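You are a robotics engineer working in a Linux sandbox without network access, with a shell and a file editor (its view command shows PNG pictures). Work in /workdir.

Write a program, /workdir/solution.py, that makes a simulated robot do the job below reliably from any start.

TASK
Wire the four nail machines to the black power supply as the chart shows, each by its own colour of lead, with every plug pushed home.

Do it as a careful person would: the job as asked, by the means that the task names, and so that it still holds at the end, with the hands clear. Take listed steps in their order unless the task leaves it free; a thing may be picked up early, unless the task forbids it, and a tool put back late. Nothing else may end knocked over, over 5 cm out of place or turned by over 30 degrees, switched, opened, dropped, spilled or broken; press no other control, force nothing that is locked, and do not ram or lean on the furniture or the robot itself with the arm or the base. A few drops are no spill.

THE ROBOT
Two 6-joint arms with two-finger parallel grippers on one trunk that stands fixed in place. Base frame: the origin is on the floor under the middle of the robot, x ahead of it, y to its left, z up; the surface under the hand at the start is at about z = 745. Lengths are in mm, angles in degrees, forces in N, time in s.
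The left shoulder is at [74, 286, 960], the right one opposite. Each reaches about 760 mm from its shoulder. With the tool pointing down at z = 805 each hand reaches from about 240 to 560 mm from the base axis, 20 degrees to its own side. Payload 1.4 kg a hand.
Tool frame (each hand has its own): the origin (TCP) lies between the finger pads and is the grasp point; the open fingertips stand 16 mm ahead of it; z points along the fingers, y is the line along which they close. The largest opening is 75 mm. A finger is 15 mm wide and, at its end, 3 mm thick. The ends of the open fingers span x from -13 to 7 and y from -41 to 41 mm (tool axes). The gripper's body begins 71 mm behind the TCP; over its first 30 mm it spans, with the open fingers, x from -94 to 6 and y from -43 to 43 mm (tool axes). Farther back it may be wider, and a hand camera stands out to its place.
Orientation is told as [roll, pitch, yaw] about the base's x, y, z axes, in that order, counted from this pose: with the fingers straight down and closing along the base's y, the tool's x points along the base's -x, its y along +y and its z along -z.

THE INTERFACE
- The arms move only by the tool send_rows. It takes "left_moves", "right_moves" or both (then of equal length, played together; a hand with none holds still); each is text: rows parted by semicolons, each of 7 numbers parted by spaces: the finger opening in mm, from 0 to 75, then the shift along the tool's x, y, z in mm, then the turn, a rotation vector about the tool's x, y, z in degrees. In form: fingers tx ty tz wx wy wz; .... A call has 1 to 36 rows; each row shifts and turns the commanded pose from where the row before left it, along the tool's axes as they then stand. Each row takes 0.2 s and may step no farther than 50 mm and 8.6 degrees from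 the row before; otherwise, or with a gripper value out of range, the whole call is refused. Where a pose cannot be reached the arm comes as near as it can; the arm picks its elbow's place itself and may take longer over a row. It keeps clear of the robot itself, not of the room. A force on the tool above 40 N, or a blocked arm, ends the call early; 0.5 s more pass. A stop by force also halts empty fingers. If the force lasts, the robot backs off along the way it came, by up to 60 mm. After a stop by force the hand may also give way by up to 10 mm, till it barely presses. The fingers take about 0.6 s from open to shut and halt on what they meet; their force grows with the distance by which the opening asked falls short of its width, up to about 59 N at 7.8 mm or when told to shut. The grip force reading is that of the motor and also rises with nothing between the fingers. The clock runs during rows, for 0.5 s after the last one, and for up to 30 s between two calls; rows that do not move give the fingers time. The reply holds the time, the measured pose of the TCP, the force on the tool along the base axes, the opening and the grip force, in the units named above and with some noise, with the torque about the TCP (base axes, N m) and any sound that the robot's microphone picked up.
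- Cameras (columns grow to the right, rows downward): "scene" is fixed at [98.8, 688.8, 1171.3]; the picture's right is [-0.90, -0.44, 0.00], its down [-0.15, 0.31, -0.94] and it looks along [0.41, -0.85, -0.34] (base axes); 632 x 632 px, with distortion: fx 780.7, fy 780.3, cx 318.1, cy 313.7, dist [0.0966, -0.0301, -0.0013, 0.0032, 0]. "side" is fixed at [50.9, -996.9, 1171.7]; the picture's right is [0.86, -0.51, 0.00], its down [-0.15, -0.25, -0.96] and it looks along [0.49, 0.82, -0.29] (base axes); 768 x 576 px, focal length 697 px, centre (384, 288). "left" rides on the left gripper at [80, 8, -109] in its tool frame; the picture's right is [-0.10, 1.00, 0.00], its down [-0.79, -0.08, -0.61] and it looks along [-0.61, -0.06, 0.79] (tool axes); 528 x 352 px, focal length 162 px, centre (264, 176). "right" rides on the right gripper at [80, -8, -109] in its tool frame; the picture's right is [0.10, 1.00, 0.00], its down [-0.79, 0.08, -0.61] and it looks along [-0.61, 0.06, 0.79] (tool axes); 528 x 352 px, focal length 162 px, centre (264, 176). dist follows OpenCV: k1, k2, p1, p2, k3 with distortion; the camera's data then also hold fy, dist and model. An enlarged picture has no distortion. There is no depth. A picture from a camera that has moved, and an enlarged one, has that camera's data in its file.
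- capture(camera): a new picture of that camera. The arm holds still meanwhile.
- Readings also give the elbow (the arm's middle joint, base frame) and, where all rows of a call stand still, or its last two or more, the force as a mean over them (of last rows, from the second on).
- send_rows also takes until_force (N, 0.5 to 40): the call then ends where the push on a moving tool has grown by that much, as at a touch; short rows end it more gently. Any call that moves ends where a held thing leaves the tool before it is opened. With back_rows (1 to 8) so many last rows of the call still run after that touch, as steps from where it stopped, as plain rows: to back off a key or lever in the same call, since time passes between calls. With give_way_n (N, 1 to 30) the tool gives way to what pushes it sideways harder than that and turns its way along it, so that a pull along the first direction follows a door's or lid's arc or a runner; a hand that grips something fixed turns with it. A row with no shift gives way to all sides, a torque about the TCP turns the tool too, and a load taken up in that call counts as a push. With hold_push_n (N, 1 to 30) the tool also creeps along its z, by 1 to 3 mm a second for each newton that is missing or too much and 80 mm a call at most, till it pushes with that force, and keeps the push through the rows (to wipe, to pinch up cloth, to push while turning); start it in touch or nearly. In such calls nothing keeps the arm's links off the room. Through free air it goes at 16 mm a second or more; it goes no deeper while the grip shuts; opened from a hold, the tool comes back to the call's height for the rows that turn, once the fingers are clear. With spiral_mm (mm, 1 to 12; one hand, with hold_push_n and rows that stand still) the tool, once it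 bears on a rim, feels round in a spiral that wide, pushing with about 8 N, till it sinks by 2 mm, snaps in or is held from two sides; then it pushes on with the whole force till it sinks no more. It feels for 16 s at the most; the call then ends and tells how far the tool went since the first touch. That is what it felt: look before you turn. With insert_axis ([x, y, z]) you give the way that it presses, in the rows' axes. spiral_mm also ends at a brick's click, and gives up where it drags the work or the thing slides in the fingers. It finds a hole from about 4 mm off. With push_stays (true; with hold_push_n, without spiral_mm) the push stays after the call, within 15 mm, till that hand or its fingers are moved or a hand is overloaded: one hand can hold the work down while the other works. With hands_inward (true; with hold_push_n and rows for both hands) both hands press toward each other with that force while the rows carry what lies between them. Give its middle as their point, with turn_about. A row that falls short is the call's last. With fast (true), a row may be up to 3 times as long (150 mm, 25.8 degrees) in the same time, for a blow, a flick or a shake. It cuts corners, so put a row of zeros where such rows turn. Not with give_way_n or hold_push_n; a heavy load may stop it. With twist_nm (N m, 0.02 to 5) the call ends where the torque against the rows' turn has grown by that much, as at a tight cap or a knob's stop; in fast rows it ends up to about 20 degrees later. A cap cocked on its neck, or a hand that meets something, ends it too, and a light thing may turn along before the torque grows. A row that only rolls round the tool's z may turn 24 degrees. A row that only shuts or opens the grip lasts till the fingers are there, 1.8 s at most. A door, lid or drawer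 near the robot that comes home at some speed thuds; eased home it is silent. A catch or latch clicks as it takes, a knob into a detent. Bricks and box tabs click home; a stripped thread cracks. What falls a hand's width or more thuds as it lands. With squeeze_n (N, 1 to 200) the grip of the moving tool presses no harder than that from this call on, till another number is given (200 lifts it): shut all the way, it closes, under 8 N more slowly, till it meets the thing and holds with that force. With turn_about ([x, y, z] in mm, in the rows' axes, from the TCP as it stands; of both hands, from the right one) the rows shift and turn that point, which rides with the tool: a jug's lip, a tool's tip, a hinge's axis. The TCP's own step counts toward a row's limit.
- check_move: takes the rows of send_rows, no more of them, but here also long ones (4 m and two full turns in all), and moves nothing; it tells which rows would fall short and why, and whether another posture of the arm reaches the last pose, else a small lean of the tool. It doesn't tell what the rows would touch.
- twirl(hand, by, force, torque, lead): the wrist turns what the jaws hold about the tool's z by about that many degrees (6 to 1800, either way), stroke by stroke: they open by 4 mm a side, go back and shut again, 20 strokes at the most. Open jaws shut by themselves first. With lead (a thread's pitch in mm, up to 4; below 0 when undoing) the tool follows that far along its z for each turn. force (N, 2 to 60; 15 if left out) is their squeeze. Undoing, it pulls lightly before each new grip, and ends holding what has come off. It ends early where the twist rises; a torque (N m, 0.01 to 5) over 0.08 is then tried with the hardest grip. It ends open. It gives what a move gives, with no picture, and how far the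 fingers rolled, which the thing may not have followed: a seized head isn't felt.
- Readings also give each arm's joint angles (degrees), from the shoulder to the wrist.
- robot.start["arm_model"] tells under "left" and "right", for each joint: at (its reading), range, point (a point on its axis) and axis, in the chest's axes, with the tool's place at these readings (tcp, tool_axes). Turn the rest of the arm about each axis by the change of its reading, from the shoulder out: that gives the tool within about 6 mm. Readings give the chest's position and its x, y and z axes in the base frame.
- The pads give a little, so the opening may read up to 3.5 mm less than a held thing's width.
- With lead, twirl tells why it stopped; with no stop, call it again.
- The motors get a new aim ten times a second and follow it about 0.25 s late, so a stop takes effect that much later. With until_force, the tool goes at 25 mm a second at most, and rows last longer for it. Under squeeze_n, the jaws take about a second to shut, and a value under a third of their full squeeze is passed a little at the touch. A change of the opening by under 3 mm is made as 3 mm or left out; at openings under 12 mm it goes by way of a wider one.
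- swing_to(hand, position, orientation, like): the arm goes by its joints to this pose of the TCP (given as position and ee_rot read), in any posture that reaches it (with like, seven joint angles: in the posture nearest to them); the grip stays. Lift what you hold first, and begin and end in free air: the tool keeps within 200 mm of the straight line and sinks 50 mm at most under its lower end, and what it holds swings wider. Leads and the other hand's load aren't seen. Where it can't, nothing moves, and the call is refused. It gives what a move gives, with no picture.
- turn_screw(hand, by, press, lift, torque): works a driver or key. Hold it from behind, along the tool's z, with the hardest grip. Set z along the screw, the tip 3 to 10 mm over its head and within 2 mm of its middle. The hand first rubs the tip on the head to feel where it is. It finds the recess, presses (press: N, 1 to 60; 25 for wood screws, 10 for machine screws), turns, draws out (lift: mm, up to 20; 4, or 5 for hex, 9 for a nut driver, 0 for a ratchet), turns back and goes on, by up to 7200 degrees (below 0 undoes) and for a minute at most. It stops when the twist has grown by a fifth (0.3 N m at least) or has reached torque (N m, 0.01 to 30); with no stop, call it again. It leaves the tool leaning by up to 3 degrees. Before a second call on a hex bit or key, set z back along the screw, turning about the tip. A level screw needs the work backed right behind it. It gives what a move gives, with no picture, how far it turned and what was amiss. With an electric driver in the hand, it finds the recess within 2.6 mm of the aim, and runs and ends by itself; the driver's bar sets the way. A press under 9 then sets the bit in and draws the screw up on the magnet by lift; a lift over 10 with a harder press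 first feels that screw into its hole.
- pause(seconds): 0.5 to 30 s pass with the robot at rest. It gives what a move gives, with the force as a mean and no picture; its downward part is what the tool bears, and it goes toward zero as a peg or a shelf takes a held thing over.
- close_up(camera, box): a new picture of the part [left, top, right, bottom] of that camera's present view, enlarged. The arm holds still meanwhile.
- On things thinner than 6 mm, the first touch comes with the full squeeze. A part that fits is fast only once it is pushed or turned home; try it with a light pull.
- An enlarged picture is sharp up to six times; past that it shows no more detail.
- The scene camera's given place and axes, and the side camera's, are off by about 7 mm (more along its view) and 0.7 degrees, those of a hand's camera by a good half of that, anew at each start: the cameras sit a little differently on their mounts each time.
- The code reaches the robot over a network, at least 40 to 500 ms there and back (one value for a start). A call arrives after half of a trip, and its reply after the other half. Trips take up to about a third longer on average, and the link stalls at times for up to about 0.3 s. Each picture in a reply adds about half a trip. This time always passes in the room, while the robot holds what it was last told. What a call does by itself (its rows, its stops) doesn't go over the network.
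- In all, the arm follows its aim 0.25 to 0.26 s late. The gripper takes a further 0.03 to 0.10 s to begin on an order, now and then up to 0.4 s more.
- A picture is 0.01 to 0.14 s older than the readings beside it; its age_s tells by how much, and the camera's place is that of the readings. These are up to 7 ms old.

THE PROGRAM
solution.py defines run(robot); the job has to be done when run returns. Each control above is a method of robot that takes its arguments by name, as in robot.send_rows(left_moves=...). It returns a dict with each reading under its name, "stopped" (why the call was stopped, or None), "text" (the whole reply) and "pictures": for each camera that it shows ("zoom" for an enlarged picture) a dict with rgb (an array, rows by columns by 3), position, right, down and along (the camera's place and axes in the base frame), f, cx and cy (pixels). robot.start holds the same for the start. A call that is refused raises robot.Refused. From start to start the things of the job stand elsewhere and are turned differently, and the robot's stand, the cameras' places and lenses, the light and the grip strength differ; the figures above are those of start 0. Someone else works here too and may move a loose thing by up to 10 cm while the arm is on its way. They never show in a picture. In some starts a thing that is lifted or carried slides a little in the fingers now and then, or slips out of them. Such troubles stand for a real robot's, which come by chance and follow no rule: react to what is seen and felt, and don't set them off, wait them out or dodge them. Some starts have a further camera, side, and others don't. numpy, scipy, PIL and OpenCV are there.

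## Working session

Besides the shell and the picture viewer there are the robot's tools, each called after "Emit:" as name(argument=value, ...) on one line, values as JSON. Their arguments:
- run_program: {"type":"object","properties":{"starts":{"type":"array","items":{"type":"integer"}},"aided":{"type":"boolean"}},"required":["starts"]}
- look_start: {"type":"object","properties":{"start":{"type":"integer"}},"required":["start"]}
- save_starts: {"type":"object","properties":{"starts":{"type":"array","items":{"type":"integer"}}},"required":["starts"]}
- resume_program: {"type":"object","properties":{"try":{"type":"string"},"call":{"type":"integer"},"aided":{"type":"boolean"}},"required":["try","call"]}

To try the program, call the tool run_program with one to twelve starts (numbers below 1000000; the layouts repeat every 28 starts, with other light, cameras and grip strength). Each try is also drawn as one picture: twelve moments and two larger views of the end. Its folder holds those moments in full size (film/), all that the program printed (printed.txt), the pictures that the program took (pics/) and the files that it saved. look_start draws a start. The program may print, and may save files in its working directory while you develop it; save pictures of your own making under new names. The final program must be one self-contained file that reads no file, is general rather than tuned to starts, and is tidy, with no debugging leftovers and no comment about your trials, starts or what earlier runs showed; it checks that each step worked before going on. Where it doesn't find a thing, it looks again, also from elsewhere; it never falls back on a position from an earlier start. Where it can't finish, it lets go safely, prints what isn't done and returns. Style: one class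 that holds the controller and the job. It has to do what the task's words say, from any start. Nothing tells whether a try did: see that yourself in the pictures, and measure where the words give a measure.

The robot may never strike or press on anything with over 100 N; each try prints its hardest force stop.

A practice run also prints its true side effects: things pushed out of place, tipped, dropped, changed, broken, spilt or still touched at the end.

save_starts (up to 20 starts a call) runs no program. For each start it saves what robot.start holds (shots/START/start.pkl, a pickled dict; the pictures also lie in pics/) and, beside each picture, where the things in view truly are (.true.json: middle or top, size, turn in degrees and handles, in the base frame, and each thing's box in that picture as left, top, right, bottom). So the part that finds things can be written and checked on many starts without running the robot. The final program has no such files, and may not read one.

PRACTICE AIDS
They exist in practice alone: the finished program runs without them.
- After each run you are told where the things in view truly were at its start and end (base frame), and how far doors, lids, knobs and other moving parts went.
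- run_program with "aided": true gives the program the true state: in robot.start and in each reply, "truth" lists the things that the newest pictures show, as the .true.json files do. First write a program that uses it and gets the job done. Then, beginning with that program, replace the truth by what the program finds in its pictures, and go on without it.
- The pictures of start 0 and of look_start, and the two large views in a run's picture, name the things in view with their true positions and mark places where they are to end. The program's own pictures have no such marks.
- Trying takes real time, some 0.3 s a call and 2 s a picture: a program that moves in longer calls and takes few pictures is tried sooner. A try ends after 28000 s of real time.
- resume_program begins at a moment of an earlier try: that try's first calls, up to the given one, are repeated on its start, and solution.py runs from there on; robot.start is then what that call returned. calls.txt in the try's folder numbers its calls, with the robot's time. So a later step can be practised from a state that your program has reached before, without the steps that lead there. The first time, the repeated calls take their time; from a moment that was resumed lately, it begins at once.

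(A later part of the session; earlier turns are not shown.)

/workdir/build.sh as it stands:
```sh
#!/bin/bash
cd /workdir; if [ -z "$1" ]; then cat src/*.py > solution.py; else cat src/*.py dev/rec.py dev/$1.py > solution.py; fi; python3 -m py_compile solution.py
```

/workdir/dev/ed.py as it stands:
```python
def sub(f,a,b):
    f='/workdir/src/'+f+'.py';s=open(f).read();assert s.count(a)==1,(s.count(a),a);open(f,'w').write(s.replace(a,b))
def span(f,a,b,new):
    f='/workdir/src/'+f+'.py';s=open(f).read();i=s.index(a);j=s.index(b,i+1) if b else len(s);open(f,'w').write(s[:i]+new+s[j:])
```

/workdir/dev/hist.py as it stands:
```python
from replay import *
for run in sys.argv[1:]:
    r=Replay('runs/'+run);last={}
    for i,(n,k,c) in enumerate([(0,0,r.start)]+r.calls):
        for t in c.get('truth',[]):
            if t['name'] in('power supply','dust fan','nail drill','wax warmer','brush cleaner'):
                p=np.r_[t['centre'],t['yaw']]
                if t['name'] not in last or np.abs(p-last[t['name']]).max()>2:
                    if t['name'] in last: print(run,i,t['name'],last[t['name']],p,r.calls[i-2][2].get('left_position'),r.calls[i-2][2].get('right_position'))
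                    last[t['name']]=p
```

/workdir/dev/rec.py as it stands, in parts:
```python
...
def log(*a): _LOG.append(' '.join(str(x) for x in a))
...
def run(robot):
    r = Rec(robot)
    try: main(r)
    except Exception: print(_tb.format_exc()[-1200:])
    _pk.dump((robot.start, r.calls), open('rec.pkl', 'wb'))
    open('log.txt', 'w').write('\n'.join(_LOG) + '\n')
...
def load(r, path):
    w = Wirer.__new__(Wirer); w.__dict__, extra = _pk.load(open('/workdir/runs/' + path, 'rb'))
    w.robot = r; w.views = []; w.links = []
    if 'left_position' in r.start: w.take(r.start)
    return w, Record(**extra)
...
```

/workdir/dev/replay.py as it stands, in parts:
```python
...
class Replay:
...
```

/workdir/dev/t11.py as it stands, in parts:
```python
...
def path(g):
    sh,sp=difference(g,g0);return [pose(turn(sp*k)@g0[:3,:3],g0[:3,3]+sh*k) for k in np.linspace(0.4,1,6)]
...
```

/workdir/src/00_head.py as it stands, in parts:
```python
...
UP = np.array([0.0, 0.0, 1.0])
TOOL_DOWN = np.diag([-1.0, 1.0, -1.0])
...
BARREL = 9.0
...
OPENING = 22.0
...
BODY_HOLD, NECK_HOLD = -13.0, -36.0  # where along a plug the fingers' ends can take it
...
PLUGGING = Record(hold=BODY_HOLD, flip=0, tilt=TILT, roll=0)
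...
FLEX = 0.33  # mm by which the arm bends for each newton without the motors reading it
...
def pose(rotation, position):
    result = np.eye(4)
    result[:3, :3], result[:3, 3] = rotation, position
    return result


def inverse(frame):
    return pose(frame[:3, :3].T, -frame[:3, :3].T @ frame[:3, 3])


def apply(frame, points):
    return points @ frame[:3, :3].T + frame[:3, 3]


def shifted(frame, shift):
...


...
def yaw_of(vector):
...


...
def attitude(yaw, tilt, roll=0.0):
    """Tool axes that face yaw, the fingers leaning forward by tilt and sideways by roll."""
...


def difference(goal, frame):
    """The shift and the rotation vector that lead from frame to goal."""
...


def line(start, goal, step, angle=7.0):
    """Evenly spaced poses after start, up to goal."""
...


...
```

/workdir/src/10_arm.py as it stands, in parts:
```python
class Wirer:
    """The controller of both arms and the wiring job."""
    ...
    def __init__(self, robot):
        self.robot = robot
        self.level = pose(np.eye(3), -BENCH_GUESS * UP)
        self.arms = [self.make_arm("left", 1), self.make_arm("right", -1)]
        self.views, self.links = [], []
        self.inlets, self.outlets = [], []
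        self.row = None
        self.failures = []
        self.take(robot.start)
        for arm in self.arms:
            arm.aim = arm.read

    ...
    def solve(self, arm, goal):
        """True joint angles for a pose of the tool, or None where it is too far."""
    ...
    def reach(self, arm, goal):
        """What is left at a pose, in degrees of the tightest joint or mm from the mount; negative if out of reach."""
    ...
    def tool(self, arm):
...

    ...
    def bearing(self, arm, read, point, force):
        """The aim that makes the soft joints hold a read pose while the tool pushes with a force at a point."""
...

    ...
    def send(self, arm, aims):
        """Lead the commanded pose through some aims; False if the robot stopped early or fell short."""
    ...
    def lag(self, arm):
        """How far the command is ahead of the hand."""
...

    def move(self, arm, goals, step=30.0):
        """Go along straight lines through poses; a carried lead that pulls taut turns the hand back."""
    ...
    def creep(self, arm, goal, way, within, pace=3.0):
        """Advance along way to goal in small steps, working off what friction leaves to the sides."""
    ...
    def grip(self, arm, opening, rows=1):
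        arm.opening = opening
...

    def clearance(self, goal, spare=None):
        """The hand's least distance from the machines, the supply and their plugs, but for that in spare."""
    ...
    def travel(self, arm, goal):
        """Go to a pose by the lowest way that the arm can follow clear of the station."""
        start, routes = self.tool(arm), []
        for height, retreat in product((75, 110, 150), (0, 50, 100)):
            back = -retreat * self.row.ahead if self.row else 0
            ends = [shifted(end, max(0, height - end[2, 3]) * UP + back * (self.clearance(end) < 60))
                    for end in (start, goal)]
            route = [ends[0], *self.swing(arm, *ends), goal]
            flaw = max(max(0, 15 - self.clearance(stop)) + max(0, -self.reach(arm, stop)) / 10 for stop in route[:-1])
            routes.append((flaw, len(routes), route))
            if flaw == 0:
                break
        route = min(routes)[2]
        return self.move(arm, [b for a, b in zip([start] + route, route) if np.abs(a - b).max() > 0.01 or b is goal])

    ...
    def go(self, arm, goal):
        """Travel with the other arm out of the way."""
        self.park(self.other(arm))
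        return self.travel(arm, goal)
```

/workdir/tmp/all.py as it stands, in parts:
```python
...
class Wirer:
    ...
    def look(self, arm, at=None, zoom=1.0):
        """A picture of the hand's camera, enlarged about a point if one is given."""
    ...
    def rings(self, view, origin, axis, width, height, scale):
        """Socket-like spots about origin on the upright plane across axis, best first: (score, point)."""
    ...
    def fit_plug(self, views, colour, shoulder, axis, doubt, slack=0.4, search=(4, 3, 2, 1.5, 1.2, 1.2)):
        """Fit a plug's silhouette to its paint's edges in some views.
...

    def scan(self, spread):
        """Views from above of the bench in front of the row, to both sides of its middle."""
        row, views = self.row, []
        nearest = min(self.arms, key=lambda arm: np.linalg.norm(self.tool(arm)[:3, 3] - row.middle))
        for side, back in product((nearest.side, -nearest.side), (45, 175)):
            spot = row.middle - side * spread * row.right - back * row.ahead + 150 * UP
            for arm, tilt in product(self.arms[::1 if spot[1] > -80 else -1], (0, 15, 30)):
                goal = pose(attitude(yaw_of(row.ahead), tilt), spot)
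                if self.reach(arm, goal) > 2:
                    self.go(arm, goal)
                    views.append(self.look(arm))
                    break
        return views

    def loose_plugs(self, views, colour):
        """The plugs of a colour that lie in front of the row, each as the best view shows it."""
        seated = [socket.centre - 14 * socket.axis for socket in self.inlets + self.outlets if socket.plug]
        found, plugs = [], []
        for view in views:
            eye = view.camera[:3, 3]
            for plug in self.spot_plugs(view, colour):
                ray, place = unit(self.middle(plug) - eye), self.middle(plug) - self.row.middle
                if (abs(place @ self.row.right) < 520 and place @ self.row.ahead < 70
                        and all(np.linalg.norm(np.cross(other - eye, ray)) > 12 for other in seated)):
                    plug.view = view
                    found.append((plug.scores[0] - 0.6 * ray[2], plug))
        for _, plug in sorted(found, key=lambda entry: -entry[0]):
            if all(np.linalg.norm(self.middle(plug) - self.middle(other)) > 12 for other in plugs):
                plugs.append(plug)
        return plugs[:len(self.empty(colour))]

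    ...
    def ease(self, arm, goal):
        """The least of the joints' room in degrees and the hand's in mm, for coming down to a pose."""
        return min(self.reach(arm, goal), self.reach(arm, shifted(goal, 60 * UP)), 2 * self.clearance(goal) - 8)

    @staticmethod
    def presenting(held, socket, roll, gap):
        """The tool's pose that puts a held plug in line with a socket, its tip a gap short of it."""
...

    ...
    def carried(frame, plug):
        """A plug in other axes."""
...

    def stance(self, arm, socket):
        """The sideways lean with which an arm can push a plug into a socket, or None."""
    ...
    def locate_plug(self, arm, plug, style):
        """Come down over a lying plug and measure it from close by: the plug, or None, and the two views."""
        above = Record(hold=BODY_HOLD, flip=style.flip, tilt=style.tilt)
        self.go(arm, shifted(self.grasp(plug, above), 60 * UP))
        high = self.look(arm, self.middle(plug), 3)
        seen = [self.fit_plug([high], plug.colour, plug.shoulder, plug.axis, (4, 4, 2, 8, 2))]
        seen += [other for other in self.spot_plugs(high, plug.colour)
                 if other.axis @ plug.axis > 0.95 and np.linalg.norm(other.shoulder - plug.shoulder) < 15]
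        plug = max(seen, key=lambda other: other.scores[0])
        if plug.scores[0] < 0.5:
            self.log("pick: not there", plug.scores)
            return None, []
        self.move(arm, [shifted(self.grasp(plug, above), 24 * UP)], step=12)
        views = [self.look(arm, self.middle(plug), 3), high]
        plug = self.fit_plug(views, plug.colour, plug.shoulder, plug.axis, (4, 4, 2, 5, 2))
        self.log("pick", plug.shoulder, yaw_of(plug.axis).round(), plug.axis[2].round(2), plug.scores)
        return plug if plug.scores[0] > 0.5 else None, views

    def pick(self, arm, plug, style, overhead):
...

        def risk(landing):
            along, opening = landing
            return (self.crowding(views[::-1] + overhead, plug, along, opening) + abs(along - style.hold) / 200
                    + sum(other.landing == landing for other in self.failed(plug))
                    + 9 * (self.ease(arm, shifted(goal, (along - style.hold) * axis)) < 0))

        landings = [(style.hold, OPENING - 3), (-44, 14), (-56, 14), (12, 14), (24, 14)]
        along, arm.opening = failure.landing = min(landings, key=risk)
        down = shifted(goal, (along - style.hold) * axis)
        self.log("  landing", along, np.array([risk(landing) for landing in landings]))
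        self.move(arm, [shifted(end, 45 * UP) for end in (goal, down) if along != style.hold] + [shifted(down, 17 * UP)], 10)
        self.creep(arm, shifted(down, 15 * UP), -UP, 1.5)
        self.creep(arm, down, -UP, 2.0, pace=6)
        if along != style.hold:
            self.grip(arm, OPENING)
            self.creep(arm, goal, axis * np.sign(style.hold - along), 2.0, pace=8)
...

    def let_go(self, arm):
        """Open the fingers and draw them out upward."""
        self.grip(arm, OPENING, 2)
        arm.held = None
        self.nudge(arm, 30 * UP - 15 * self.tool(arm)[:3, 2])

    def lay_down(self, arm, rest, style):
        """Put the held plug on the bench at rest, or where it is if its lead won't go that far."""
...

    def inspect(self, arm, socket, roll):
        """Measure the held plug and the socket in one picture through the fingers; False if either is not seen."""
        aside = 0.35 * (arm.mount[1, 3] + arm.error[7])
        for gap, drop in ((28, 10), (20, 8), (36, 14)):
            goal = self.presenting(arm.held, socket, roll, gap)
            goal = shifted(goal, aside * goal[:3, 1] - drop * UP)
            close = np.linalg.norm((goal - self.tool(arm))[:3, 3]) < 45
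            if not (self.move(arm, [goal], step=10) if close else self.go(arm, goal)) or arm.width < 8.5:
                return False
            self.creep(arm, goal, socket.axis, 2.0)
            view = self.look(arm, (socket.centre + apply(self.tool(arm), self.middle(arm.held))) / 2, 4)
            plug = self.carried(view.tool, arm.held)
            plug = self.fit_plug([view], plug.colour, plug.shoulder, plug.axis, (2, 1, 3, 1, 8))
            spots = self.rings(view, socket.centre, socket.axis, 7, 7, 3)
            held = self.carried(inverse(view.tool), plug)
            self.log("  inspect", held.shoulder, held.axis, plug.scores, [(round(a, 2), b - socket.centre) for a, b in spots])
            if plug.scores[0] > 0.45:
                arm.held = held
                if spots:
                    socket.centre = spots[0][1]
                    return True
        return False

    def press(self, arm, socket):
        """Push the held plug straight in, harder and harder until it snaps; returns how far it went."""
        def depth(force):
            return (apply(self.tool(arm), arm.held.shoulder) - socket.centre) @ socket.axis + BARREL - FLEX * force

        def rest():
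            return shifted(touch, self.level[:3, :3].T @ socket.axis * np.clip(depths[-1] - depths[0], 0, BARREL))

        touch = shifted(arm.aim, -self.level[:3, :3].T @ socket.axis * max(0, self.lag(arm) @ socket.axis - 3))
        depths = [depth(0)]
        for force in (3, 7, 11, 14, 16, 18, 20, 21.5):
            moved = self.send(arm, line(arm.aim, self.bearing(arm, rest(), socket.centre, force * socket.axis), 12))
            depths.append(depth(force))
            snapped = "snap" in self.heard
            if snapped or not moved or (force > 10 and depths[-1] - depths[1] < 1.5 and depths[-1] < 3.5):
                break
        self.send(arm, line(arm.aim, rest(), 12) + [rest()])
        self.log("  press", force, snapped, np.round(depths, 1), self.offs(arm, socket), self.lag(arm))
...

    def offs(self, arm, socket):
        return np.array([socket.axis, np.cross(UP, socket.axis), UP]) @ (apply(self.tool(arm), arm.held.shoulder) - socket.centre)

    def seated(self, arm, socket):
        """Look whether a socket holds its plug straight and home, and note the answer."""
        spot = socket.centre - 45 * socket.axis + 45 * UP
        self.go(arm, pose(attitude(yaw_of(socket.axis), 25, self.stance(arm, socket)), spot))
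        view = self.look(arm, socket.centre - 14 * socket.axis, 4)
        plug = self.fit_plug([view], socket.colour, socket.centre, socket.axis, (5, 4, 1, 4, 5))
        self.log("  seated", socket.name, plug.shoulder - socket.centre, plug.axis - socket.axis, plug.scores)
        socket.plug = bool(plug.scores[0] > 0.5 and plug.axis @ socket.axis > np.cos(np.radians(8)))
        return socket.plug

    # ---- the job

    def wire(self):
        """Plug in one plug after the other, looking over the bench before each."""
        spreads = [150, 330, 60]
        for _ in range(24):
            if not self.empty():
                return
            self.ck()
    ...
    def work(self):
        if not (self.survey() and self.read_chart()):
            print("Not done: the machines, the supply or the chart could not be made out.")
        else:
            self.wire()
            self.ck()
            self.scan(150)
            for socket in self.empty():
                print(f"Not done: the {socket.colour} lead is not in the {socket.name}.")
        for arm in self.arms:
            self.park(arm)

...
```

```bash
cd /workdir && export OMP_NUM_THREADS=1 OPENBLAS_NUM_THREADS=1 && python3 - <<'E'
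import sys;sys.path.insert(0,'dev')
from ed import *
sub('10_arm','''        self.row = None
''','''        self.row, self.heard = None, ""
''')
sub('10_arm','product((75, 110, 150), (0, 50, 100))','product((75, 110, 150), (0, 50, 100, -50))')
sub('10_arm','''back * (self.clearance(end) < 60))
''','''back * ((self.clearance(end) < 60) == (retreat > 0)))
''')
sub('10_arm','max(0, -self.reach(arm, stop)) / 10','max(0, 2 - self.reach(arm, stop)) / 4')
sub('10_arm','''        return self.travel(arm, goal)
''','''        return self.travel(arm, goal) or (not arm.held and self.travel(arm, goal))
''')
span('40_plan','    def scan(','    def loose_plugs','''    def hover(self, spot):
        """Bring a hand high over a spot on the bench, facing the row; returns its arm, or None."""
        for arm, tilt in product(self.arms[::1 if spot[1] > -80 else -1], (0, 15, 30)):
            goal = pose(attitude(yaw_of(self.row.ahead), tilt), np.r_[spot[:2], 150])
            if self.reach(arm, goal) > 2:
                self.go(arm, goal)
                return arm
        return None

    def scan(self, spread):
        """Views from above of the bench in front of the row, to both sides of its middle."""
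        row = self.row
        nearest = min(self.arms, key=lambda arm: np.linalg.norm(self.tool(arm)[:3, 3] - row.middle))
        arms = (self.hover(row.middle - side * spread * row.right - back * row.ahead)
                for side, back in product((nearest.side, -nearest.side), (45, 175)))
        return [self.look(arm) for arm in arms if arm]

''')
sub('40_plan','''        return min(self.reach(arm, goal), self.reach(arm, shifted(goal, 60 * UP)), 2 * self.clearance(goal) - 8)
''','''        return min(2 * self.clearance(goal) - 8, *(self.reach(arm, shifted(goal, up * UP)) for up in (0, 30, 60)))
''')
sub('50_act','Record(hold=BODY_HOLD, flip=style.flip, tilt=style.tilt)','Record(**{**vars(style), "hold": BODY_HOLD})')
span('50_act','        along, arm.opening = failure.landing','    def let_go','''        self.log("  landing", np.array([risk(landing) for landing in landings]))
        covered = max(risk(landings[0]), risk(landings[3])) > 0.3
        along, arm.opening = failure.landing = min(landings, key=risk)
        down = shifted(goal, (along - style.hold) * axis)
        self.move(arm, [shifted(end, 45 * UP) for end in (goal, down) if along != style.hold] + [shifted(down, 17 * UP)], 10)
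        self.creep(arm, shifted(down, 15 * UP), -UP, 1.5)
        self.creep(arm, down, -UP, 2.0, pace=6)
        if along != style.hold:
            self.grip(arm, OPENING)
            self.creep(arm, goal, axis * np.sign(style.hold - along), 2.0, pace=8)
        if np.linalg.norm((self.tool(arm) - goal)[:3, 3]) < 6:
            self.grip(arm, 0, 2)
        arm.held = self.carried(inverse(self.tool(arm)), plug)
        arm.held.shoulder[1] = arm.held.axis[1] = 0
        self.log("  width", arm.width, along, (self.tool(arm) - goal)[:3, 3], self.lag(arm))
        least, most = (9.5, 11.4) if style.hold == BODY_HOLD else (2.5, 11.4)
        ends = [shifted(goal, 8 * UP - back * axis) for back in (35, 25, 15, 8, 0)[0 if covered else 2:]]
        end = next((end for end in ends if self.ease(arm, end) > 2), ends[-1])
        if least < arm.width < most and self.move(arm, [end], step=8):
            for up in (25, 55):
                self.move(arm, [shifted(end, up * UP)])
                self.look(arm, apply(self.tool(arm), self.middle(arm.held)), 3)
            self.log("  lifted", covered)
            self.failures.pop()
            return True
        self.let_go(arm)
        return False

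''')
span('50_act','    def inspect','    def offs','''    def inspect(self, arm, socket, roll):
        """Measure the held plug and the socket in one picture through the fingers; False if either is not seen."""
        aside = 0.35 * (arm.mount[1, 3] + arm.error[7])
        for gap, drop in ((28, 10), (20, 8), (36, 14), (14, 8)):
            goal = self.presenting(arm.held, socket, roll, gap)
            goal = shifted(goal, aside * goal[:3, 1] - drop * UP)
            if self.reach(arm, goal) < 2:
                continue
            close = np.linalg.norm((goal - self.tool(arm))[:3, 3]) < 45
            if not (self.move(arm, [goal], step=10) if close else self.go(arm, goal)) or arm.width < 8.5:
                return False
            self.creep(arm, goal, socket.axis, 2.0)
            view = self.look(arm, (socket.centre + apply(self.tool(arm), self.middle(arm.held))) / 2, 4)
            plug = self.carried(view.tool, arm.held)
            plug = self.fit_plug([view], plug.colour, plug.shoulder, plug.axis, (2, 1, 3, 1, 8))
            spots = self.rings(view, socket.centre, socket.axis, 7, 7, 3)
            held = self.carried(inverse(view.tool), plug)
            self.log("  inspect", held.shoulder, held.axis, plug.scores, [(round(a, 2), b - socket.centre) for a, b in spots])
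            if plug.scores[0] > 0.55:
                arm.held = held
                if spots and spots[0][0] > 0.5:
                    socket.centre = spots[0][1]
                    return True
        return False

    def press(self, arm, socket):
        """Push the held plug straight in, harder and harder; True once it is heard to snap home."""
        def depth(force):
            return (apply(self.tool(arm), arm.held.shoulder) - socket.centre) @ socket.axis + BARREL - FLEX * force

        def rest():
            return shifted(touch, self.level[:3, :3].T @ socket.axis * np.clip(depths[-1] - depths[0], 0, BARREL))

        touch = shifted(arm.aim, -self.level[:3, :3].T @ socket.axis * max(0, self.lag(arm) @ socket.axis - 3))
        depths, snapped = [depth(0)], False
        for force in (3, 7, 11, 14, 16, 18, 20, 21.5):
            aim = self.bearing(arm, rest(), socket.centre, force * socket.axis)
            if np.linalg.norm(difference(aim, rest())[1]) > np.radians(37):
                break
            moved = self.send(arm, line(arm.aim, aim, 12))
            depths.append(depth(force))
            snapped = "snap" in self.heard
            if snapped or not moved or (force > 10 and depths[-1] - depths[1] < 1.5 and depths[-1] < 3.5):
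                break
        self.send(arm, line(arm.aim, rest(), 12) + [rest()])
        self.log("  press", force, snapped, np.round(depths, 1), self.offs(arm, socket), np.degrees(np.linalg.norm(difference(aim, rest())[1])).round())
        return snapped or "snap" in self.heard

    def plug_in(self, arm, socket):
        """Bring the held plug home in a socket and let go of it; where that fails, lay it down in front."""
        roll = self.stance(arm, socket)
        for left, up in ((0, 0), (0, 0), (0, -2), (0, 2), (2, 0), (-2, 0)):
            if not self.inspect(arm, socket, roll):
                break
            offset = left * np.cross(UP, socket.axis) + up * UP
            goals = [shifted(self.presenting(arm.held, socket, roll, gap), offset) for gap in (16, 8, 3, -2)]
            if not (self.move(arm, goals[:2], step=8) and self.creep(arm, goals[2], socket.axis, 0.8)
                    and self.creep(arm, goals[3], socket.axis, 1.3, pace=1.5)):
                break
            self.log("  touch", self.offs(arm, socket), (arm.aim - arm.read)[:3, 3])
            if self.press(arm, socket) or not self.move(arm, goals[:1], step=6):
                socket.plug = True
                self.let_go(arm)
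                return True
        self.lay_down(arm, Record(shoulder=socket.centre - 70 * socket.axis, axis=socket.axis), PLUGGING)
        return False

''')
span('50_act','    def seated','    # ---- the job','''    def review(self, sockets):
        """Look from above whether some neighbouring sockets hold their plugs."""
        middle = np.mean([socket.centre for socket in sockets], axis=0)
        arm = self.hover(middle - 10 * self.row.ahead) or self.hover(middle - 80 * self.row.ahead)
        for socket in sockets if arm else []:
            view = self.look(arm, socket.centre - 14 * socket.axis, 5)
            plug = self.fit_plug([view], socket.colour, socket.centre, socket.axis, (5, 4, 0.3, 4, 3))
            self.log("  review", socket.name, np.array([socket.axis, np.cross(UP, socket.axis), UP]) @ (plug.shoulder - socket.centre), plug.axis - socket.axis, plug.scores)

''')
sub('50_act','''            self.scan(150)
''','''            self.scan(150)
            inlets = sorted(self.inlets, key=lambda socket: socket.centre @ self.row.right)
            for sockets in (inlets[:2], self.outlets, inlets[2:]):
                self.review(sockets)
''')
print('edited')
E
sed -i 's/print(_tb.format_exc()\[-1200:\])/log(_tb.format_exc()); print(_tb.format_exc()[-150:])/' dev/rec.py
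cat > dev/dry.py <<'E'
# dry run: survey replayed, then a fake robot that follows commands and repeats recorded pictures nearest in pose
from replay import *
run=sys.argv[1]
class Fake(Replay):
    def __init__(s,run):
        super().__init__(run);s.free=False
        s.pics=[(n,k,c) for n,k,c in s.calls if n in('capture','close_up')]
    def __getattr__(s,name):
        f=Replay.__getattr__(s,name)
        def g(**k):
            if not s.free: return f(**k)
            s.calls.append(0);r=dict(s.last);r.update(stopped=None,text='',heard='snap')
            if name=='send_rows':
                for a in w.arms:
                    q=w.solve(a,w.level@a.aim)
                    r[a.name+'_position']=a.aim[:3,3];r[a.name+'_ee_rot']=Rotation.from_matrix(a.aim[:3,:3]@TOOL_DOWN).as_euler('xyz',degrees=True)
                    r[a.name+'_joint angles']=np.insert(np.degrees(a.angles if q is None else q),2,0);r[a.name+'_gripper_width']=a.opening or 10.8
                s.last=r
            elif name in('capture','close_up'):
                a=w.arms[k['camera']=='right'];key=a.name if name=='capture' else 'zoom'
                c=min((c for n,kk,c in s.pics if n==name and kk['camera']==a.name),key=lambda c:np.linalg.norm(c['pictures'][key]['position']-(a.read@a.mount)[:3,3]))
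                r['pictures']={key:{**c['pictures'][key],'rgb':cv2.imdecode(c['pictures'][key]['rgb'],1)}}
            return r
        return g
r=Fake('runs/'+run);w=Wirer(r)
d=pickle.load(open(f'tmp/sv_{run}.pkl','rb'));d['robot']=r;w.__dict__.update(d);r.last=r.start;r.free=True
w.survey=lambda:True
N=[0]
def lg(s,*a):
    if a[0].strip() in('MOVE','press','review'): print(*a[:2],end='|')
Wirer.log=lg
w.work()
E
./build.sh x && python3 dev/dry.py 013_start0 | cut -c1-900
```

```text
edited
MOVE blue|  press 3|MOVE red|  press 3|MOVE red|MOVE red|MOVE red|MOVE red|MOVE red|MOVE red|MOVE red|MOVE red|MOVE red|MOVE yellow|  press 3|MOVE green|MOVE green|  press 3|MOVE green|MOVE green|MOVE green|MOVE green|MOVE yellow|MOVE green|MOVE green|MOVE yellow|MOVE green|MOVE green|  review nail drill|  review dust fan|  review outlet 1|  review outlet 2|  review outlet 3|  review outlet 4|  review wax warmer|  review brush cleaner|Not done: the red lead is not in the nail drill.
Not done: the green lead is not in the dust fan.
Not done: the blue lead is not in the outlet 1.
Not done: the yellow lead is not in the wax warmer.
```

Emit:
run_program(starts=[1,4,5,6,7,8,9,10,11,12], aided=true)

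```text
start 1: the program ran to its end; ended at 973 s after 768 calls; force stops 0; side effects: none; picture: runs/017_start1/film.png
truly, at the start (base frame, mm): red lead middle [465.0, 220.0, 749.0]; red plug middle [383.0, 375.0, 751.0], turned -159.0 degrees; red plug middle [428.0, 380.0, 751.0], turned 128.0 degrees; green lead middle [122.0, 564.0, 747.0]; green plug middle [209.0, 417.0, 751.0], turned 178.0 degrees; green plug middle [244.0, 445.0, 751.0], turned -142.0 degrees; yellow lead middle [209.0, 603.0, 747.0]; yellow plug middle [302.0, 461.0, 751.0], turned 45.0 degrees; yellow plug middle [336.0, 491.0, 751.0], turned -146.0 degrees; blue lead middle [490.0, 137.0, 747.0]; blue plug middle [390.0, 277.0, 751.0], turned -159.0 degrees; blue plug middle [432.0, 289.0, 751.0], turned 10.0 degrees; dust fan middle [322.0, 619.0, 779.0], turned -43.0 degrees; power supply middle [550.0, 578.0, 779.0], turned -43.0 degrees; wax warmer middle [607.0, 353.0, 796.0], turned -43.0 degrees; nail drill middle [212.0, 722.0, 791.0], turned -43.0 degrees
truly, at the end (base frame, mm): red lead middle [265.0, 458.0, 759.0]; red plug middle [173.0, 678.0, 779.0], turned -35.0 degrees; red plug middle [510.0, 445.0, 779.0], turned -7.0 degrees; green lead middle [258.0, 433.0, 758.0]; green plug middle [480.0, 474.0, 779.0], turned -39.0 degrees; green plug middle [281.0, 576.0, 779.0], turned 140.0 degrees; yellow lead middle [386.0, 305.0, 758.0]; yellow plug middle [567.0, 311.0, 779.0], turned 144.0 degrees; yellow plug middle [449.0, 503.0, 779.0], turned 139.0 degrees; blue lead middle [391.0, 349.0, 756.0]; blue plug middle [418.0, 531.0, 778.0], turned -42.0 degrees; blue plug middle [624.0, 242.0, 779.0], turned -80.0 degrees; dust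 fan middle [321.0, 619.0, 779.0], turned -43.0 degrees; nail drill middle [213.0, 722.0, 791.0], turned -43.0 degrees; power supply middle [550.0, 579.0, 779.0], turned -43.0 degrees; wax warmer middle [608.0, 354.0, 796.0], turned -43.0 degrees

start 4: the program ran to its end; ended at 1006 s after 661 calls; force stops 0; side effects: none; picture: runs/017_start4/film.png
truly, at the start (base frame, mm): red lead middle [379.0, -214.0, 747.0]; red plug middle [423.0, -48.0, 751.0], turned 159.0 degrees; red plug middle [463.0, -68.0, 751.0], turned -7.0 degrees; green lead middle [298.0, 158.0, 746.0]; green plug middle [335.0, -8.0, 751.0], turned -160.0 degrees; green plug middle [377.0, 8.0, 751.0], turned -160.0 degrees; yellow lead middle [414.0, 284.0, 747.0]; yellow plug middle [418.0, 114.0, 751.0], turned 14.0 degrees; yellow plug middle [462.0, 121.0, 751.0], turned -178.0 degrees; blue lead middle [325.0, -304.0, 748.0]; blue plug middle [352.0, -136.0, 751.0], turned -17.0 degrees; blue plug middle [396.0, -150.0, 751.0], turned -19.0 degrees; wax warmer middle [573.0, -215.0, 796.0], turned -88.0 degrees; dust fan middle [560.0, 175.0, 779.0], turned -88.0 degrees; brush cleaner middle [579.0, -365.0, 797.0], turned -88.0 degrees; nail drill middle [554.0, 325.0, 791.0], turned -88.0 degrees
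truly, at the end (base frame, mm): red lead middle [404.0, 97.0, 756.0]; red plug middle [495.0, 324.0, 779.0], turned -83.0 degrees; red plug middle [570.0, -83.0, 779.0], turned 42.0 degrees; green lead middle [382.0, 25.0, 759.0]; green plug middle [569.0, -41.0, 779.0], turned -88.0 degrees; green plug middle [501.0, 173.0, 779.0], turned -74.0 degrees; yellow lead middle [384.0, -83.0, 759.0]; yellow plug middle [514.0, -216.0, 779.0], turned -94.0 degrees; yellow plug middle [567.0, 1.0, 779.0], turned -115.0 degrees; blue lead middle [414.0, -143.0, 756.0]; blue plug middle [566.0, 43.0, 779.0], turned -80.0 degrees; blue plug middle [520.0, -366.0, 779.0], turned 88.0 degrees; gel polish bottle middle [398.0, -636.0, 780.0], turned -88.0 degrees; nail drill middle [555.0, 326.0, 791.0], turned -88.0 degrees; gel polish bottle middle [463.0, -634.0, 780.0], turned -88.0 degrees; gel polish bottle middle [401.0, -701.0, 780.0], turned -88.0 degrees

start 5: the program ran to its end; ended at 1629 s after 1112 calls; force stops 0; side effects: none; picture: runs/017_start5/film.png
truly, at the start (base frame, mm): red lead middle [386.0, -214.0, 748.0]; red plug middle [414.0, -45.0, 751.0], turned 173.0 degrees; red plug middle [454.0, -61.0, 751.0], turned 169.0 degrees; green lead middle [322.0, 368.0, 748.0]; green plug middle [294.0, 201.0, 751.0], turned -121.0 degrees; green plug middle [339.0, 199.0, 751.0], turned 174.0 degrees; yellow lead middle [287.0, 178.0, 747.0]; yellow plug middle [321.0, 12.0, 751.0], turned 23.0 degrees; yellow plug middle [363.0, 27.0, 751.0], turned -169.0 degrees; blue lead middle [356.0, -260.0, 749.0]; blue plug middle [313.0, -84.0, 751.0], turned 25.0 degrees; blue plug middle [361.0, -104.0, 751.0], turned 5.0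 degrees; wax warmer middle [538.0, -180.0, 796.0], turned -88.0 degrees; dust fan middle [524.0, 210.0, 779.0], turned -88.0 degrees; nail drill middle [519.0, 360.0, 791.0], turned -88.0 degrees; brush cleaner middle [543.0, -329.0, 797.0], turned -88.0 degrees
truly, at the end (base frame, mm): red lead middle [396.0, 111.0, 758.0]; red plug middle [455.0, 347.0, 778.0], turned 99.0 degrees; red plug middle [534.0, -47.0, 779.0], turned -82.0 degrees; green lead middle [240.0, 148.0, 590.0]; green plug middle [222.0, 156.0, 293.0], turned -62.0 degrees; green plug middle [379.0, 191.0, 751.0], turned -72.0 degrees; yellow lead middle [388.0, 18.0, 763.0]; yellow plug middle [479.0, -180.0, 779.0], turned 95.0 degrees; yellow plug middle [529.0, 38.0, 779.0], turned 94.0 degrees; blue lead middle [379.0, -120.0, 756.0]; blue plug middle [530.0, 78.0, 779.0], turned -57.0 degrees; blue plug middle [484.0, -331.0, 779.0], turned -81.0 degrees; gel polish bottle middle [363.0, -601.0, 780.0], turned -88.0 degrees; nail drill middle [514.0, 357.0, 791.0], turned -81.0 degrees; gel polish bottle middle [428.0, -599.0, 780.0], turned -88.0 degrees; gel polish bottle middle [365.0, -666.0, 780.0], turned -88.0 degrees
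Not done: the green lead is not in the dust fan.
Not done: the green lead is not in the outlet 3.

start 6: the program ran to its end; ended at 1742 s after 965 calls; force stops 0; side effects: none; picture: runs/017_start6/film.png
truly, at the start (base frame, mm): red lead middle [394.0, -345.0, 747.0]; red plug middle [343.0, -182.0, 751.0], turned 156.0 degrees; red plug middle [385.0, -199.0, 751.0], turned -19.0 degrees; green lead middle [373.0, 55.0, 747.0]; green plug middle [335.0, -110.0, 751.0], turned 134.0 degrees; green plug middle [380.0, -114.0, 751.0], turned 172.0 degrees; yellow lead middle [435.0, 139.0, 748.0]; yellow plug middle [419.0, -17.0, 751.0], turned -18.0 degrees; yellow plug middle [461.0, -32.0, 751.0], turned 156.0 degrees; blue lead middle [316.0, -438.0, 747.0]; blue plug middle [307.0, -268.0, 751.0], turned 170.0 degrees; blue plug middle [352.0, -272.0, 751.0], turned -1.0 degrees; wax warmer middle [538.0, -321.0, 796.0], turned -88.0 degrees; dust fan middle [524.0, 69.0, 779.0], turned -88.0 degrees; brush cleaner middle [543.0, -471.0, 797.0], turned -88.0 degrees; nail drill middle [519.0, 219.0, 791.0], turned -88.0 degrees
truly, at the end (base frame, mm): red lead middle [377.0, -25.0, 758.0]; red plug middle [460.0, 216.0, 779.0], turned 86.0 degrees; red plug middle [535.0, -189.0, 779.0], turned -52.0 degrees; green lead middle [335.0, 109.0, 751.0]; green plug middle [339.0, -98.0, 751.0], turned 2.0 degrees; green plug middle [466.0, 67.0, 779.0], turned -120.0 degrees; yellow lead middle [373.0, -200.0, 760.0]; yellow plug middle [532.0, -105.0, 779.0], turned 93.0 degrees; yellow plug middle [478.0, -323.0, 779.0], turned 101.0 degrees; blue lead middle [380.0, -255.0, 757.0]; blue plug middle [531.0, -63.0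, 779.0], turned 13.0 degrees; blue plug middle [485.0, -472.0, 779.0], turned -85.0 degrees; brush cleaner middle [544.0, -471.0, 797.0], turned -88.0 degrees; wax warmer middle [538.0, -321.0, 796.0], turned -88.0 degrees; nail drill middle [520.0, 219.0, 791.0], turned -88.0 degrees; gel polish bottle middle [363.0, -742.0, 780.0], turned -88.0 degrees
Not done: the green lead is not in the outlet 3.

start 7: the program ran to its end; ended at 1025 s after 739 calls; force stops 0; side effects: none; picture: runs/017_start7/film.png
truly, at the start (base frame, mm): red lead middle [479.0, -263.0, 747.0]; red plug middle [423.0, -103.0, 751.0], turned -171.0 degrees; red plug middle [467.0, -94.0, 751.0], turned 16.0 degrees; green lead middle [382.0, 201.0, 747.0]; green plug middle [373.0, 51.0, 751.0], turned -23.0 degrees; green plug middle [413.0, 32.0, 751.0], turned 152.0 degrees; yellow lead middle [426.0, 271.0, 747.0]; yellow plug middle [433.0, 101.0, 751.0], turned 14.0 degrees; yellow plug middle [477.0, 109.0, 751.0], turned 179.0 degrees; blue lead middle [366.0, -357.0, 747.0]; blue plug middle [346.0, -189.0, 751.0], turned 176.0 degrees; blue plug middle [390.0, -189.0, 751.0], turned 8.0 degrees; wax warmer middle [573.0, -215.0, 796.0], turned -88.0 degrees; nail drill middle [554.0, 325.0, 791.0], turned -88.0 degrees; brush cleaner middle [579.0, -365.0, 797.0], turned -88.0 degrees
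truly, at the end (base frame, mm): red lead middle [404.0, 55.0, 759.0]; red plug middle [485.0, 297.0, 779.0], turned -67.0 degrees; red plug middle [569.0, -83.0, 779.0], turned -40.0 degrees; green lead middle [377.0, 60.0, 757.0]; green plug middle [568.0, -41.0, 779.0], turned -72.0 degrees; green plug middle [501.0, 173.0, 779.0], turned 97.0 degrees; yellow lead middle [388.0, -71.0, 758.0]; yellow plug middle [515.0, -217.0, 779.0], turned 96.0 degrees; yellow plug middle [566.0, 1.0, 779.0], turned -124.0 degrees; blue lead middle [416.0, -138.0, 755.0]; blue plug middle [564.0, 43.0, 778.0], turned 60.0 degrees; blue plug middle [519.0, -366.0, 779.0], turned -82.0 degrees; gel polish bottle middle [398.0, -636.0, 780.0], turned -88.0 degrees; nail drill middle [542.0, 316.0, 791.0], turned -71.0 degrees; gel polish bottle middle [463.0, -634.0, 780.0], turned -88.0 degrees; brush cleaner middle [578.0, -365.0, 797.0], turned -88.0 degrees

start 8: the program ran to its end; ended at 1217 s after 760 calls; force stops 0; side effects: none; picture: runs/017_start8/film.png
truly, at the start (base frame, mm): red lead middle [416.0, -272.0, 747.0]; red plug middle [412.0, -130.0, 751.0], turned -149.0 degrees; red plug middle [449.0, -105.0, 751.0], turned 37.0 degrees; green lead middle [252.0, 141.0, 747.0]; green plug middle [306.0, -20.0, 751.0], turned -154.0 degrees; green plug middle [347.0, 0.0, 751.0], turned -155.0 degrees; yellow lead middle [342.0, 266.0, 747.0]; yellow plug middle [352.0, 96.0, 751.0], turned 16.0 degrees; yellow plug middle [396.0, 105.0, 751.0], turned -177.0 degrees; blue lead middle [347.0, -249.0, 747.0]; blue plug middle [310.0, -108.0, 751.0], turned -143.0 degrees; blue plug middle [344.0, -79.0, 751.0], turned 45.0 degrees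; wax warmer middle [503.0, -215.0, 796.0], turned -88.0 degrees; dust fan middle [489.0, 175.0, 779.0], turned -88.0 degrees; brush cleaner middle [508.0, -365.0, 797.0], turned -88.0 degrees; nail drill middle [484.0, 325.0, 791.0], turned -88.0 degrees
truly, at the end (base frame, mm): red lead middle [339.0, 118.0, 760.0]; red plug middle [422.0, 322.0, 779.0], turned 92.0 degrees; red plug middle [499.0, -81.0, 778.0], turned 83.0 degrees; green lead middle [307.0, 63.0, 756.0]; green plug middle [497.0, -39.0, 779.0], turned -93.0 degrees; green plug middle [430.0, 173.0, 779.0], turned -44.0 degrees; yellow lead middle [314.0, -80.0, 757.0]; yellow plug middle [444.0, -216.0, 779.0], turned -105.0 degrees; yellow plug middle [496.0, 3.0, 778.0], turned -132.0 degrees; blue lead middle [350.0, -130.0, 757.0]; blue plug middle [495.0, 44.0, 779.0], turned 73.0 degrees; blue plug middle [448.0, -366.0, 779.0], turned 75.0 degrees; brush cleaner middle [508.0, -365.0, 797.0], turned -88.0 degrees; gel polish bottle middle [327.0, -636.0, 780.0], turned -88.0 degrees; nail drill middle [482.0, 325.0, 791.0], turned -88.0 degrees; gel polish bottle middle [392.0, -634.0, 780.0], turned -88.0 degrees

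start 9: the program ran to its end; ended at 1404 s after 859 calls; force stops 0; side effects: none; picture: runs/017_start9/film.png
truly, at the start (base frame, mm): red lead middle [394.0, -161.0, 748.0]; red plug middle [398.0, 8.0, 751.0], turned -5.0 degrees; red plug middle [441.0, 3.0, 751.0], turned -6.0 degrees; green lead middle [349.0, 265.0, 747.0]; green plug middle [336.0, 96.0, 751.0], turned 143.0 degrees; green plug middle [381.0, 98.0, 751.0], turned -176.0 degrees; yellow lead middle [459.0, 224.0, 747.0]; yellow plug middle [467.0, 62.0, 751.0], turned 0.0 degrees; yellow plug middle [512.0, 60.0, 751.0], turned 174.0 degrees; blue lead middle [449.0, -284.0, 747.0]; blue plug middle [414.0, -119.0, 751.0], turned 171.0 degrees; blue plug middle [462.0, -114.0, 751.0], turned 12.0 degrees; wax warmer middle [573.0, -215.0, 796.0], turned -88.0 degrees; dust fan middle [560.0, 175.0, 779.0], turned -88.0 degrees; brush cleaner middle [579.0, -365.0, 797.0], turned -88.0 degrees; nail drill middle [554.0, 325.0, 791.0], turned -88.0 degrees
truly, at the end (base frame, mm): red lead middle [416.0, 76.0, 759.0]; red plug middle [495.0, 322.0, 779.0], turned -82.0 degrees; red plug middle [569.0, -82.0, 779.0], turned 55.0 degrees; green lead middle [328.0, 143.0, 752.0]; green plug middle [500.0, 173.0, 778.0], turned 103.0 degrees; green plug middle [421.0, -11.0, 751.0], turned -138.0 degrees; yellow lead middle [420.0, -4.0, 754.0]; yellow plug middle [514.0, -216.0, 779.0], turned -88.0 degrees; yellow plug middle [536.0, 57.0, 751.0], turned 13.0 degrees; blue lead middle [436.0, -153.0, 758.0]; blue plug middle [565.0, 43.0, 779.0], turned 85.0 degrees; blue plug middle [520.0, -366.0, 779.0], turned -59.0 degrees; gel polish bottle middle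 [398.0, -636.0, 780.0], turned -88.0 degrees; gel polish bottle middle [463.0, -634.0, 780.0], turned -88.0 degrees; nail drill middle [554.0, 325.0, 791.0], turned -88.0 degrees; brush cleaner middle [579.0, -365.0, 797.0], turned -88.0 degrees
Not done: the yellow lead is not in the outlet 2.
Not done: the green lead is not in the outlet 3.

start 10: the program ran to its end; ended at 958 s after 669 calls; force stops 0; side effects: none; picture: runs/017_start10/film.png
truly, at the start (base frame, mm): red lead middle [460.0, -165.0, 747.0]; red plug middle [418.0, -8.0, 751.0], turned -160.0 degrees; red plug middle [460.0, 8.0, 751.0], turned 22.0 degrees; green lead middle [313.0, 220.0, 747.0]; green plug middle [364.0, 58.0, 751.0], turned -155.0 degrees; green plug middle [405.0, 77.0, 751.0], turned -155.0 degrees; yellow lead middle [448.0, 304.0, 747.0]; yellow plug middle [429.0, 143.0, 751.0], turned -11.0 degrees; yellow plug middle [473.0, 133.0, 751.0], turned 164.0 degrees; blue lead middle [386.0, -241.0, 747.0]; blue plug middle [352.0, -75.0, 751.0], turned 178.0 degrees; blue plug middle [396.0, -72.0, 751.0], turned 14.0 degrees; wax warmer middle [573.0, -144.0, 796.0], turned -88.0 degrees; dust fan middle [560.0, 246.0, 779.0], turned -88.0 degrees; brush cleaner middle [579.0, -294.0, 797.0], turned -88.0 degrees; nail drill middle [554.0, 396.0, 791.0], turned -88.0 degrees
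truly, at the end (base frame, mm): red lead middle [403.0, 169.0, 758.0]; red plug middle [494.0, 393.0, 779.0], turned 87.0 degrees; red plug middle [570.0, -11.0, 779.0], turned -82.0 degrees; green lead middle [378.0, 137.0, 756.0]; green plug middle [568.0, 31.0, 779.0], turned -86.0 degrees; green plug middle [500.0, 244.0, 779.0], turned -93.0 degrees; yellow lead middle [384.0, -42.0, 756.0]; yellow plug middle [515.0, -146.0, 779.0], turned 95.0 degrees; yellow plug middle [567.0, 73.0, 779.0], turned 101.0 degrees; blue lead middle [420.0, -88.0, 755.0]; blue plug middle [565.0, 115.0, 779.0], turned 89.0 degrees; blue plug middle [520.0, -296.0, 779.0], turned 77.0 degrees; gel polish bottle middle [398.0, -565.0, 780.0], turned -88.0 degrees; gel polish bottle middle [463.0, -563.0, 780.0], turned -88.0 degrees; gel polish bottle middle [400.0, -630.0, 780.0], turned -88.0 degrees; gel polish bottle middle [465.0, -628.0, 780.0], turned -88.0 degrees

start 11: the program ran to its end; ended at 829 s after 588 calls; force stops 0; side effects: none; picture: runs/017_start11/film.png
truly, at the start (base frame, mm): red lead middle [293.0, -188.0, 747.0]; red plug middle [361.0, -32.0, 751.0], turned -31.0 degrees; red plug middle [399.0, -55.0, 751.0], turned -31.0 degrees; green lead middle [325.0, 228.0, 747.0]; green plug middle [308.0, 59.0, 751.0], turned 145.0 degrees; green plug middle [353.0, 60.0, 751.0], turned 179.0 degrees; yellow lead middle [408.0, 211.0, 747.0]; yellow plug middle [386.0, 50.0, 751.0], turned -10.0 degrees; yellow plug middle [430.0, 40.0, 751.0], turned 167.0 degrees; blue lead middle [417.0, -302.0, 747.0]; blue plug middle [400.0, -156.0, 751.0], turned -153.0 degrees; blue plug middle [438.0, -133.0, 751.0], turned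 36.0 degrees; wax warmer middle [538.0, -250.0, 796.0], turned -88.0 degrees; dust fan middle [524.0, 140.0, 779.0], turned -88.0 degrees; nail drill middle [519.0, 289.0, 791.0], turned -88.0 degrees; brush cleaner middle [543.0, -400.0, 797.0], turned -88.0 degrees
truly, at the end (base frame, mm): red lead middle [370.0, 66.0, 759.0]; red plug middle [461.0, 287.0, 779.0], turned -67.0 degrees; red plug middle [535.0, -118.0, 779.0], turned -82.0 degrees; green lead middle [344.0, 35.0, 756.0]; green plug middle [534.0, -76.0, 779.0], turned 93.0 degrees; green plug middle [466.0, 138.0, 779.0], turned -118.0 degrees; yellow lead middle [348.0, -145.0, 756.0]; yellow plug middle [479.0, -252.0, 779.0], turned -93.0 degrees; yellow plug middle [532.0, -35.0, 779.0], turned -105.0 degrees; blue lead middle [436.0, -198.0, 757.0]; blue plug middle [485.0, -402.0, 779.0], turned 86.0 degrees; blue plug middle [530.0, 8.0, 779.0], turned -25.0 degrees; brush cleaner middle [544.0, -400.0, 797.0], turned -88.0 degrees; gel polish bottle middle [363.0, -672.0, 780.0], turned -88.0 degrees; nail drill middle [520.0, 289.0, 791.0], turned -88.0 degrees; gel polish bottle middle [428.0, -669.0, 780.0], turned -88.0 degrees

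start 12: the program ran to its end; ended at 1317 s after 767 calls; force stops 0; side effects: none; picture: runs/017_start12/film.png
truly, at the start (base frame, mm): red lead middle [441.0, -282.0, 747.0]; red plug middle [395.0, -118.0, 751.0], turned -172.0 degrees; red plug middle [439.0, -112.0, 751.0], turned 13.0 degrees; green lead middle [295.0, 248.0, 747.0]; green plug middle [298.0, 78.0, 751.0], turned 143.0 degrees; green plug middle [342.0, 85.0, 751.0], turned -173.0 degrees; yellow lead middle [364.0, 105.0, 747.0]; yellow plug middle [341.0, -61.0, 751.0], turned 42.0 degrees; yellow plug middle [376.0, -33.0, 751.0], turned -146.0 degrees; blue lead middle [375.0, -376.0, 747.0]; blue plug middle [326.0, -234.0, 751.0], turned -144.0 degrees; blue plug middle [360.0, -205.0, 751.0], turned 44.0 degrees; wax warmer middle [538.0, -250.0, 796.0], turned -88.0 degrees; brush cleaner middle [543.0, -400.0, 797.0], turned -88.0 degrees; dust fan middle [524.0, 140.0, 779.0], turned -88.0 degrees; nail drill middle [519.0, 289.0, 791.0], turned -88.0 degrees
truly, at the end (base frame, mm): red lead middle [369.0, 64.0, 757.0]; red plug middle [457.0, 287.0, 779.0], turned -79.0 degrees; red plug middle [535.0, -118.0, 779.0], turned 73.0 degrees; green lead middle [345.0, 44.0, 757.0]; green plug middle [533.0, -77.0, 779.0], turned 90.0 degrees; green plug middle [465.0, 138.0, 779.0], turned -166.0 degrees; yellow lead middle [363.0, -95.0, 757.0]; yellow plug middle [479.0, -252.0, 779.0], turned 87.0 degrees; yellow plug middle [532.0, -35.0, 779.0], turned -146.0 degrees; blue lead middle [441.0, -208.0, 757.0]; blue plug middle [481.0, -401.0, 779.0], turned 87.0 degrees; blue plug middle [530.0, 7.0, 779.0], turned 91.0 degrees; brush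 cleaner middle [541.0, -400.0, 797.0], turned -88.0 degrees; gel polish bottle middle [363.0, -672.0, 780.0], turned -88.0 degrees; nail drill middle [517.0, 289.0, 791.0], turned -88.0 degrees; gel polish bottle middle [428.0, -669.0, 780.0], turned -88.0 degrees
```

```bash
cd /workdir && export OMP_NUM_THREADS=1 OPENBLAS_NUM_THREADS=1 && cat > dev/sm.py <<'E'
# one line per run: the moves and their outcomes
import sys,re
for run in sys.argv[1:]:
    out=[]
    for l in open(f'/workdir/runs/{run}/log.txt'):
        p=l.split()
        if len(p)<2: continue
        if p[1]=='MOVE':
            s=re.search(r'\] (\w+) ?(\w*) (left|right)',l);g=[int(float(x)) for x in re.findall(r"': (-?[\d.]+)",l)]
            rel='None' not in l
            out.append(f" {p[0]}:{p[2][0].upper()}{s[2] if s[1]=='outlet' else s[1][0]}{s[3][0]}"+(f"~{'n' if g[0]<-20 else ''}{'f' if g[1] else ''}{g[2]}{'r' if g[3] else ''}" if rel else ''))
        elif p[1]=='width' and not 9.5<float(p[2])<11.4: out.append(f'(w{p[2]})')
        elif p[1]=='press': out.append('+' if p[3]=='True' else '(nosnap)')
        elif p[1]=='pick:': out.append('(gone)')
        elif p[1].isupper() and p[0]!='CK': out.append(f'({p[1]})')
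        elif p[0]=='STOP': out.append('(STOP)')
    print(run[4:],re.sub(r'(\(\w+\))\1+',r'\1*',''.join(out)))
E
python3 dev/sm.py $(cd runs; ls -d 017*); python3 dev/hist.py $(cd runs; ls -d 017*) | cut -c1-100 | awk '{k=$1 $3; if(k!=p) print; p=k}'
```

```text
start1  81:Bbl+ 133:B1l~f25 165:B1l+ 213:R4l~25 246:R4l+ 294:Rnl~25(w21.6) 318:Rnl(STRAIN)* 357:Rnl(w21.8) 382:Rnl 446:Rnl+ 501:Ywl+ 563:Y2l+ 614:Gdl+ 667:G3l~5 704:G3l+
start10  88:B1r+ 140:Bbr(w21.5) 166:Bbr(w21.5) 194:Bbr+ 251:R4r~25 291:R4r+ 339:Rnr~35 373:Rnl+ 427:Ywl+ 492:Y2l+ 552:Gdl+ 600:G3l+
start11  88:B1r~25 121:Bbr+ 171:B1r+ 221:R4r+ 271:Rnl+ 323:Ywl~35 356:Ywr+ 414:Y2l+ 474:Gdl+ 522:G3l+
start12  91:B1r~f25 125:Bbl~35 163:Bbr+ 220:B1r~f25 252:B1r~f25 290:B1r~f25 322:B1l+ 375:R4r+ 427:Rnr~35 465:Rnl+ 517:Y2l+ 567:Ywr(STRAIN) 591:Ywr+ 646:Gdl+ 694:G3l+
start4  88:B1r+ 140:Bbr+ 190:R4r+ 244:Rnr~35 285:Rnl+ 343:Y2l+ 399:Ywl~35 436:Ywr+ 486:G3l+ 539:Gdl(w21.7) 568:Gdl(w21.7) 595:Gdl+
start5  91:B1r+ 150:Bbr+ 202:Rnr~f25 242:R4l~f25 275:R4r+ 323:Rnr~f25 359:Rnl+ 410:Y2l+ 459:Ywl(STRAIN)* 508:Ywl+ 574:Gdl(STRAIN)* 613:Gdl(STRAIN)* 650:Gdl(STRAIN)* 692:Gdl(STRAIN)* 733:Gdl(STRAIN)* 775:Gdl(STRAIN)* 816:Gdl(w11.5) 839:Gdl(w11.5) 868:Gdl(STRAIN)* 907:Gdl(STRAIN)* 952:Gdl(STRAIN) 1001:Gdl(STRAIN) 1045:Gdl(w21.7) 1068:Gdl~25
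start6  88:B1r+ 138:Bbr+ 192:R4r+ 240:Rnr~35(w22.1) 265:Rnr~25(w0.0) 296:Rnr~35 338:Rnl+ 389:Y2r~f25(w11.5) 413:Ywr~f25 455:Ywr+ 512:Y2r~f25 548:Y2r(SHORT)*(w19.2) 567:Y2r(SHORT)*(w11.5)(SHORT) 611:Y2r(SHORT)*(w19.5) 633:Y2r~25(w11.5)(SHORT) 660:Y2r~5 702:Y2l+ 748:Gdl+ 799:G3l(w11.5) 821:G3l(w22.1) 845:G3l(w22.1) 870:G3l~25(w22.1) 902:G3r~f25(w11.5) 926:G3l~5(w22.4)
start7  88:B1r+ 151:Bbr+ 204:R4r+ 252:Rnr~35 286:Rnl+ 343:Y2l+ 397:Ywl~35(w21.6) 422:Ywl~25(w21.6) 450:Ywr~f25(STRAIN) 483:Ywr(gone) 495:Ywl~35 535:Ywr+ 586:Gdl(STRAIN)* 625:Gdl+ 671:G3l+
start8  88:B1r+ 146:Bbl~f25 178:Bbr+ 228:Rnr~f25 266:R4l~f25 299:Y2l+ 346:Ywr+ 399:Rnr~35 433:Rnl+ 481:R4l+ 528:Gdl(STRAIN) 558:G3l+ 612:Gdl(gone) 624:Gdl(gone) 636:Gdl~25(w21.9) 664:Gdl(w21.8) 690:Gdl+
start9  88:Bbr+ 138:B1r+ 188:R4r(nosnap)+ 260:Rnr~35 293:Rnl+ 344:Ywl~35 378:Ywr+ 443:Gdl(STOP)(SHORT)+ 494:G3l(w22.0) 517:G3l(w22.0) 542:G3l(w19.0) 564:G3l~25(w22.0) 583:G3r~f25(w21.7) 609:G3l~5(w22.0) 626:G3r~f5(STRAIN)* 666:G3l(w19.0) 682:G3l(w22.0) 700:G3l(w22.0) 719:G3l(w22.0) 737:G3l~25(w22.0) 755:G3l~5(w19.0) 773:G3r~f25(STRAIN) 811:G3l(w19.0) 827:G3l(w22.0)
017_start1 354 brush cleaner [717. 251. 797. -43.] [683. 250. 797. -82.] None None
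017_start5 500 nail drill [519. 360. 791. -88.] [514. 357. 791. -81.] [371.4, -56.4, 804.1] [267.7, 
017_start7 467 nail drill [554. 325. 791. -88.] [553. 324. 791. -85.] None None
```

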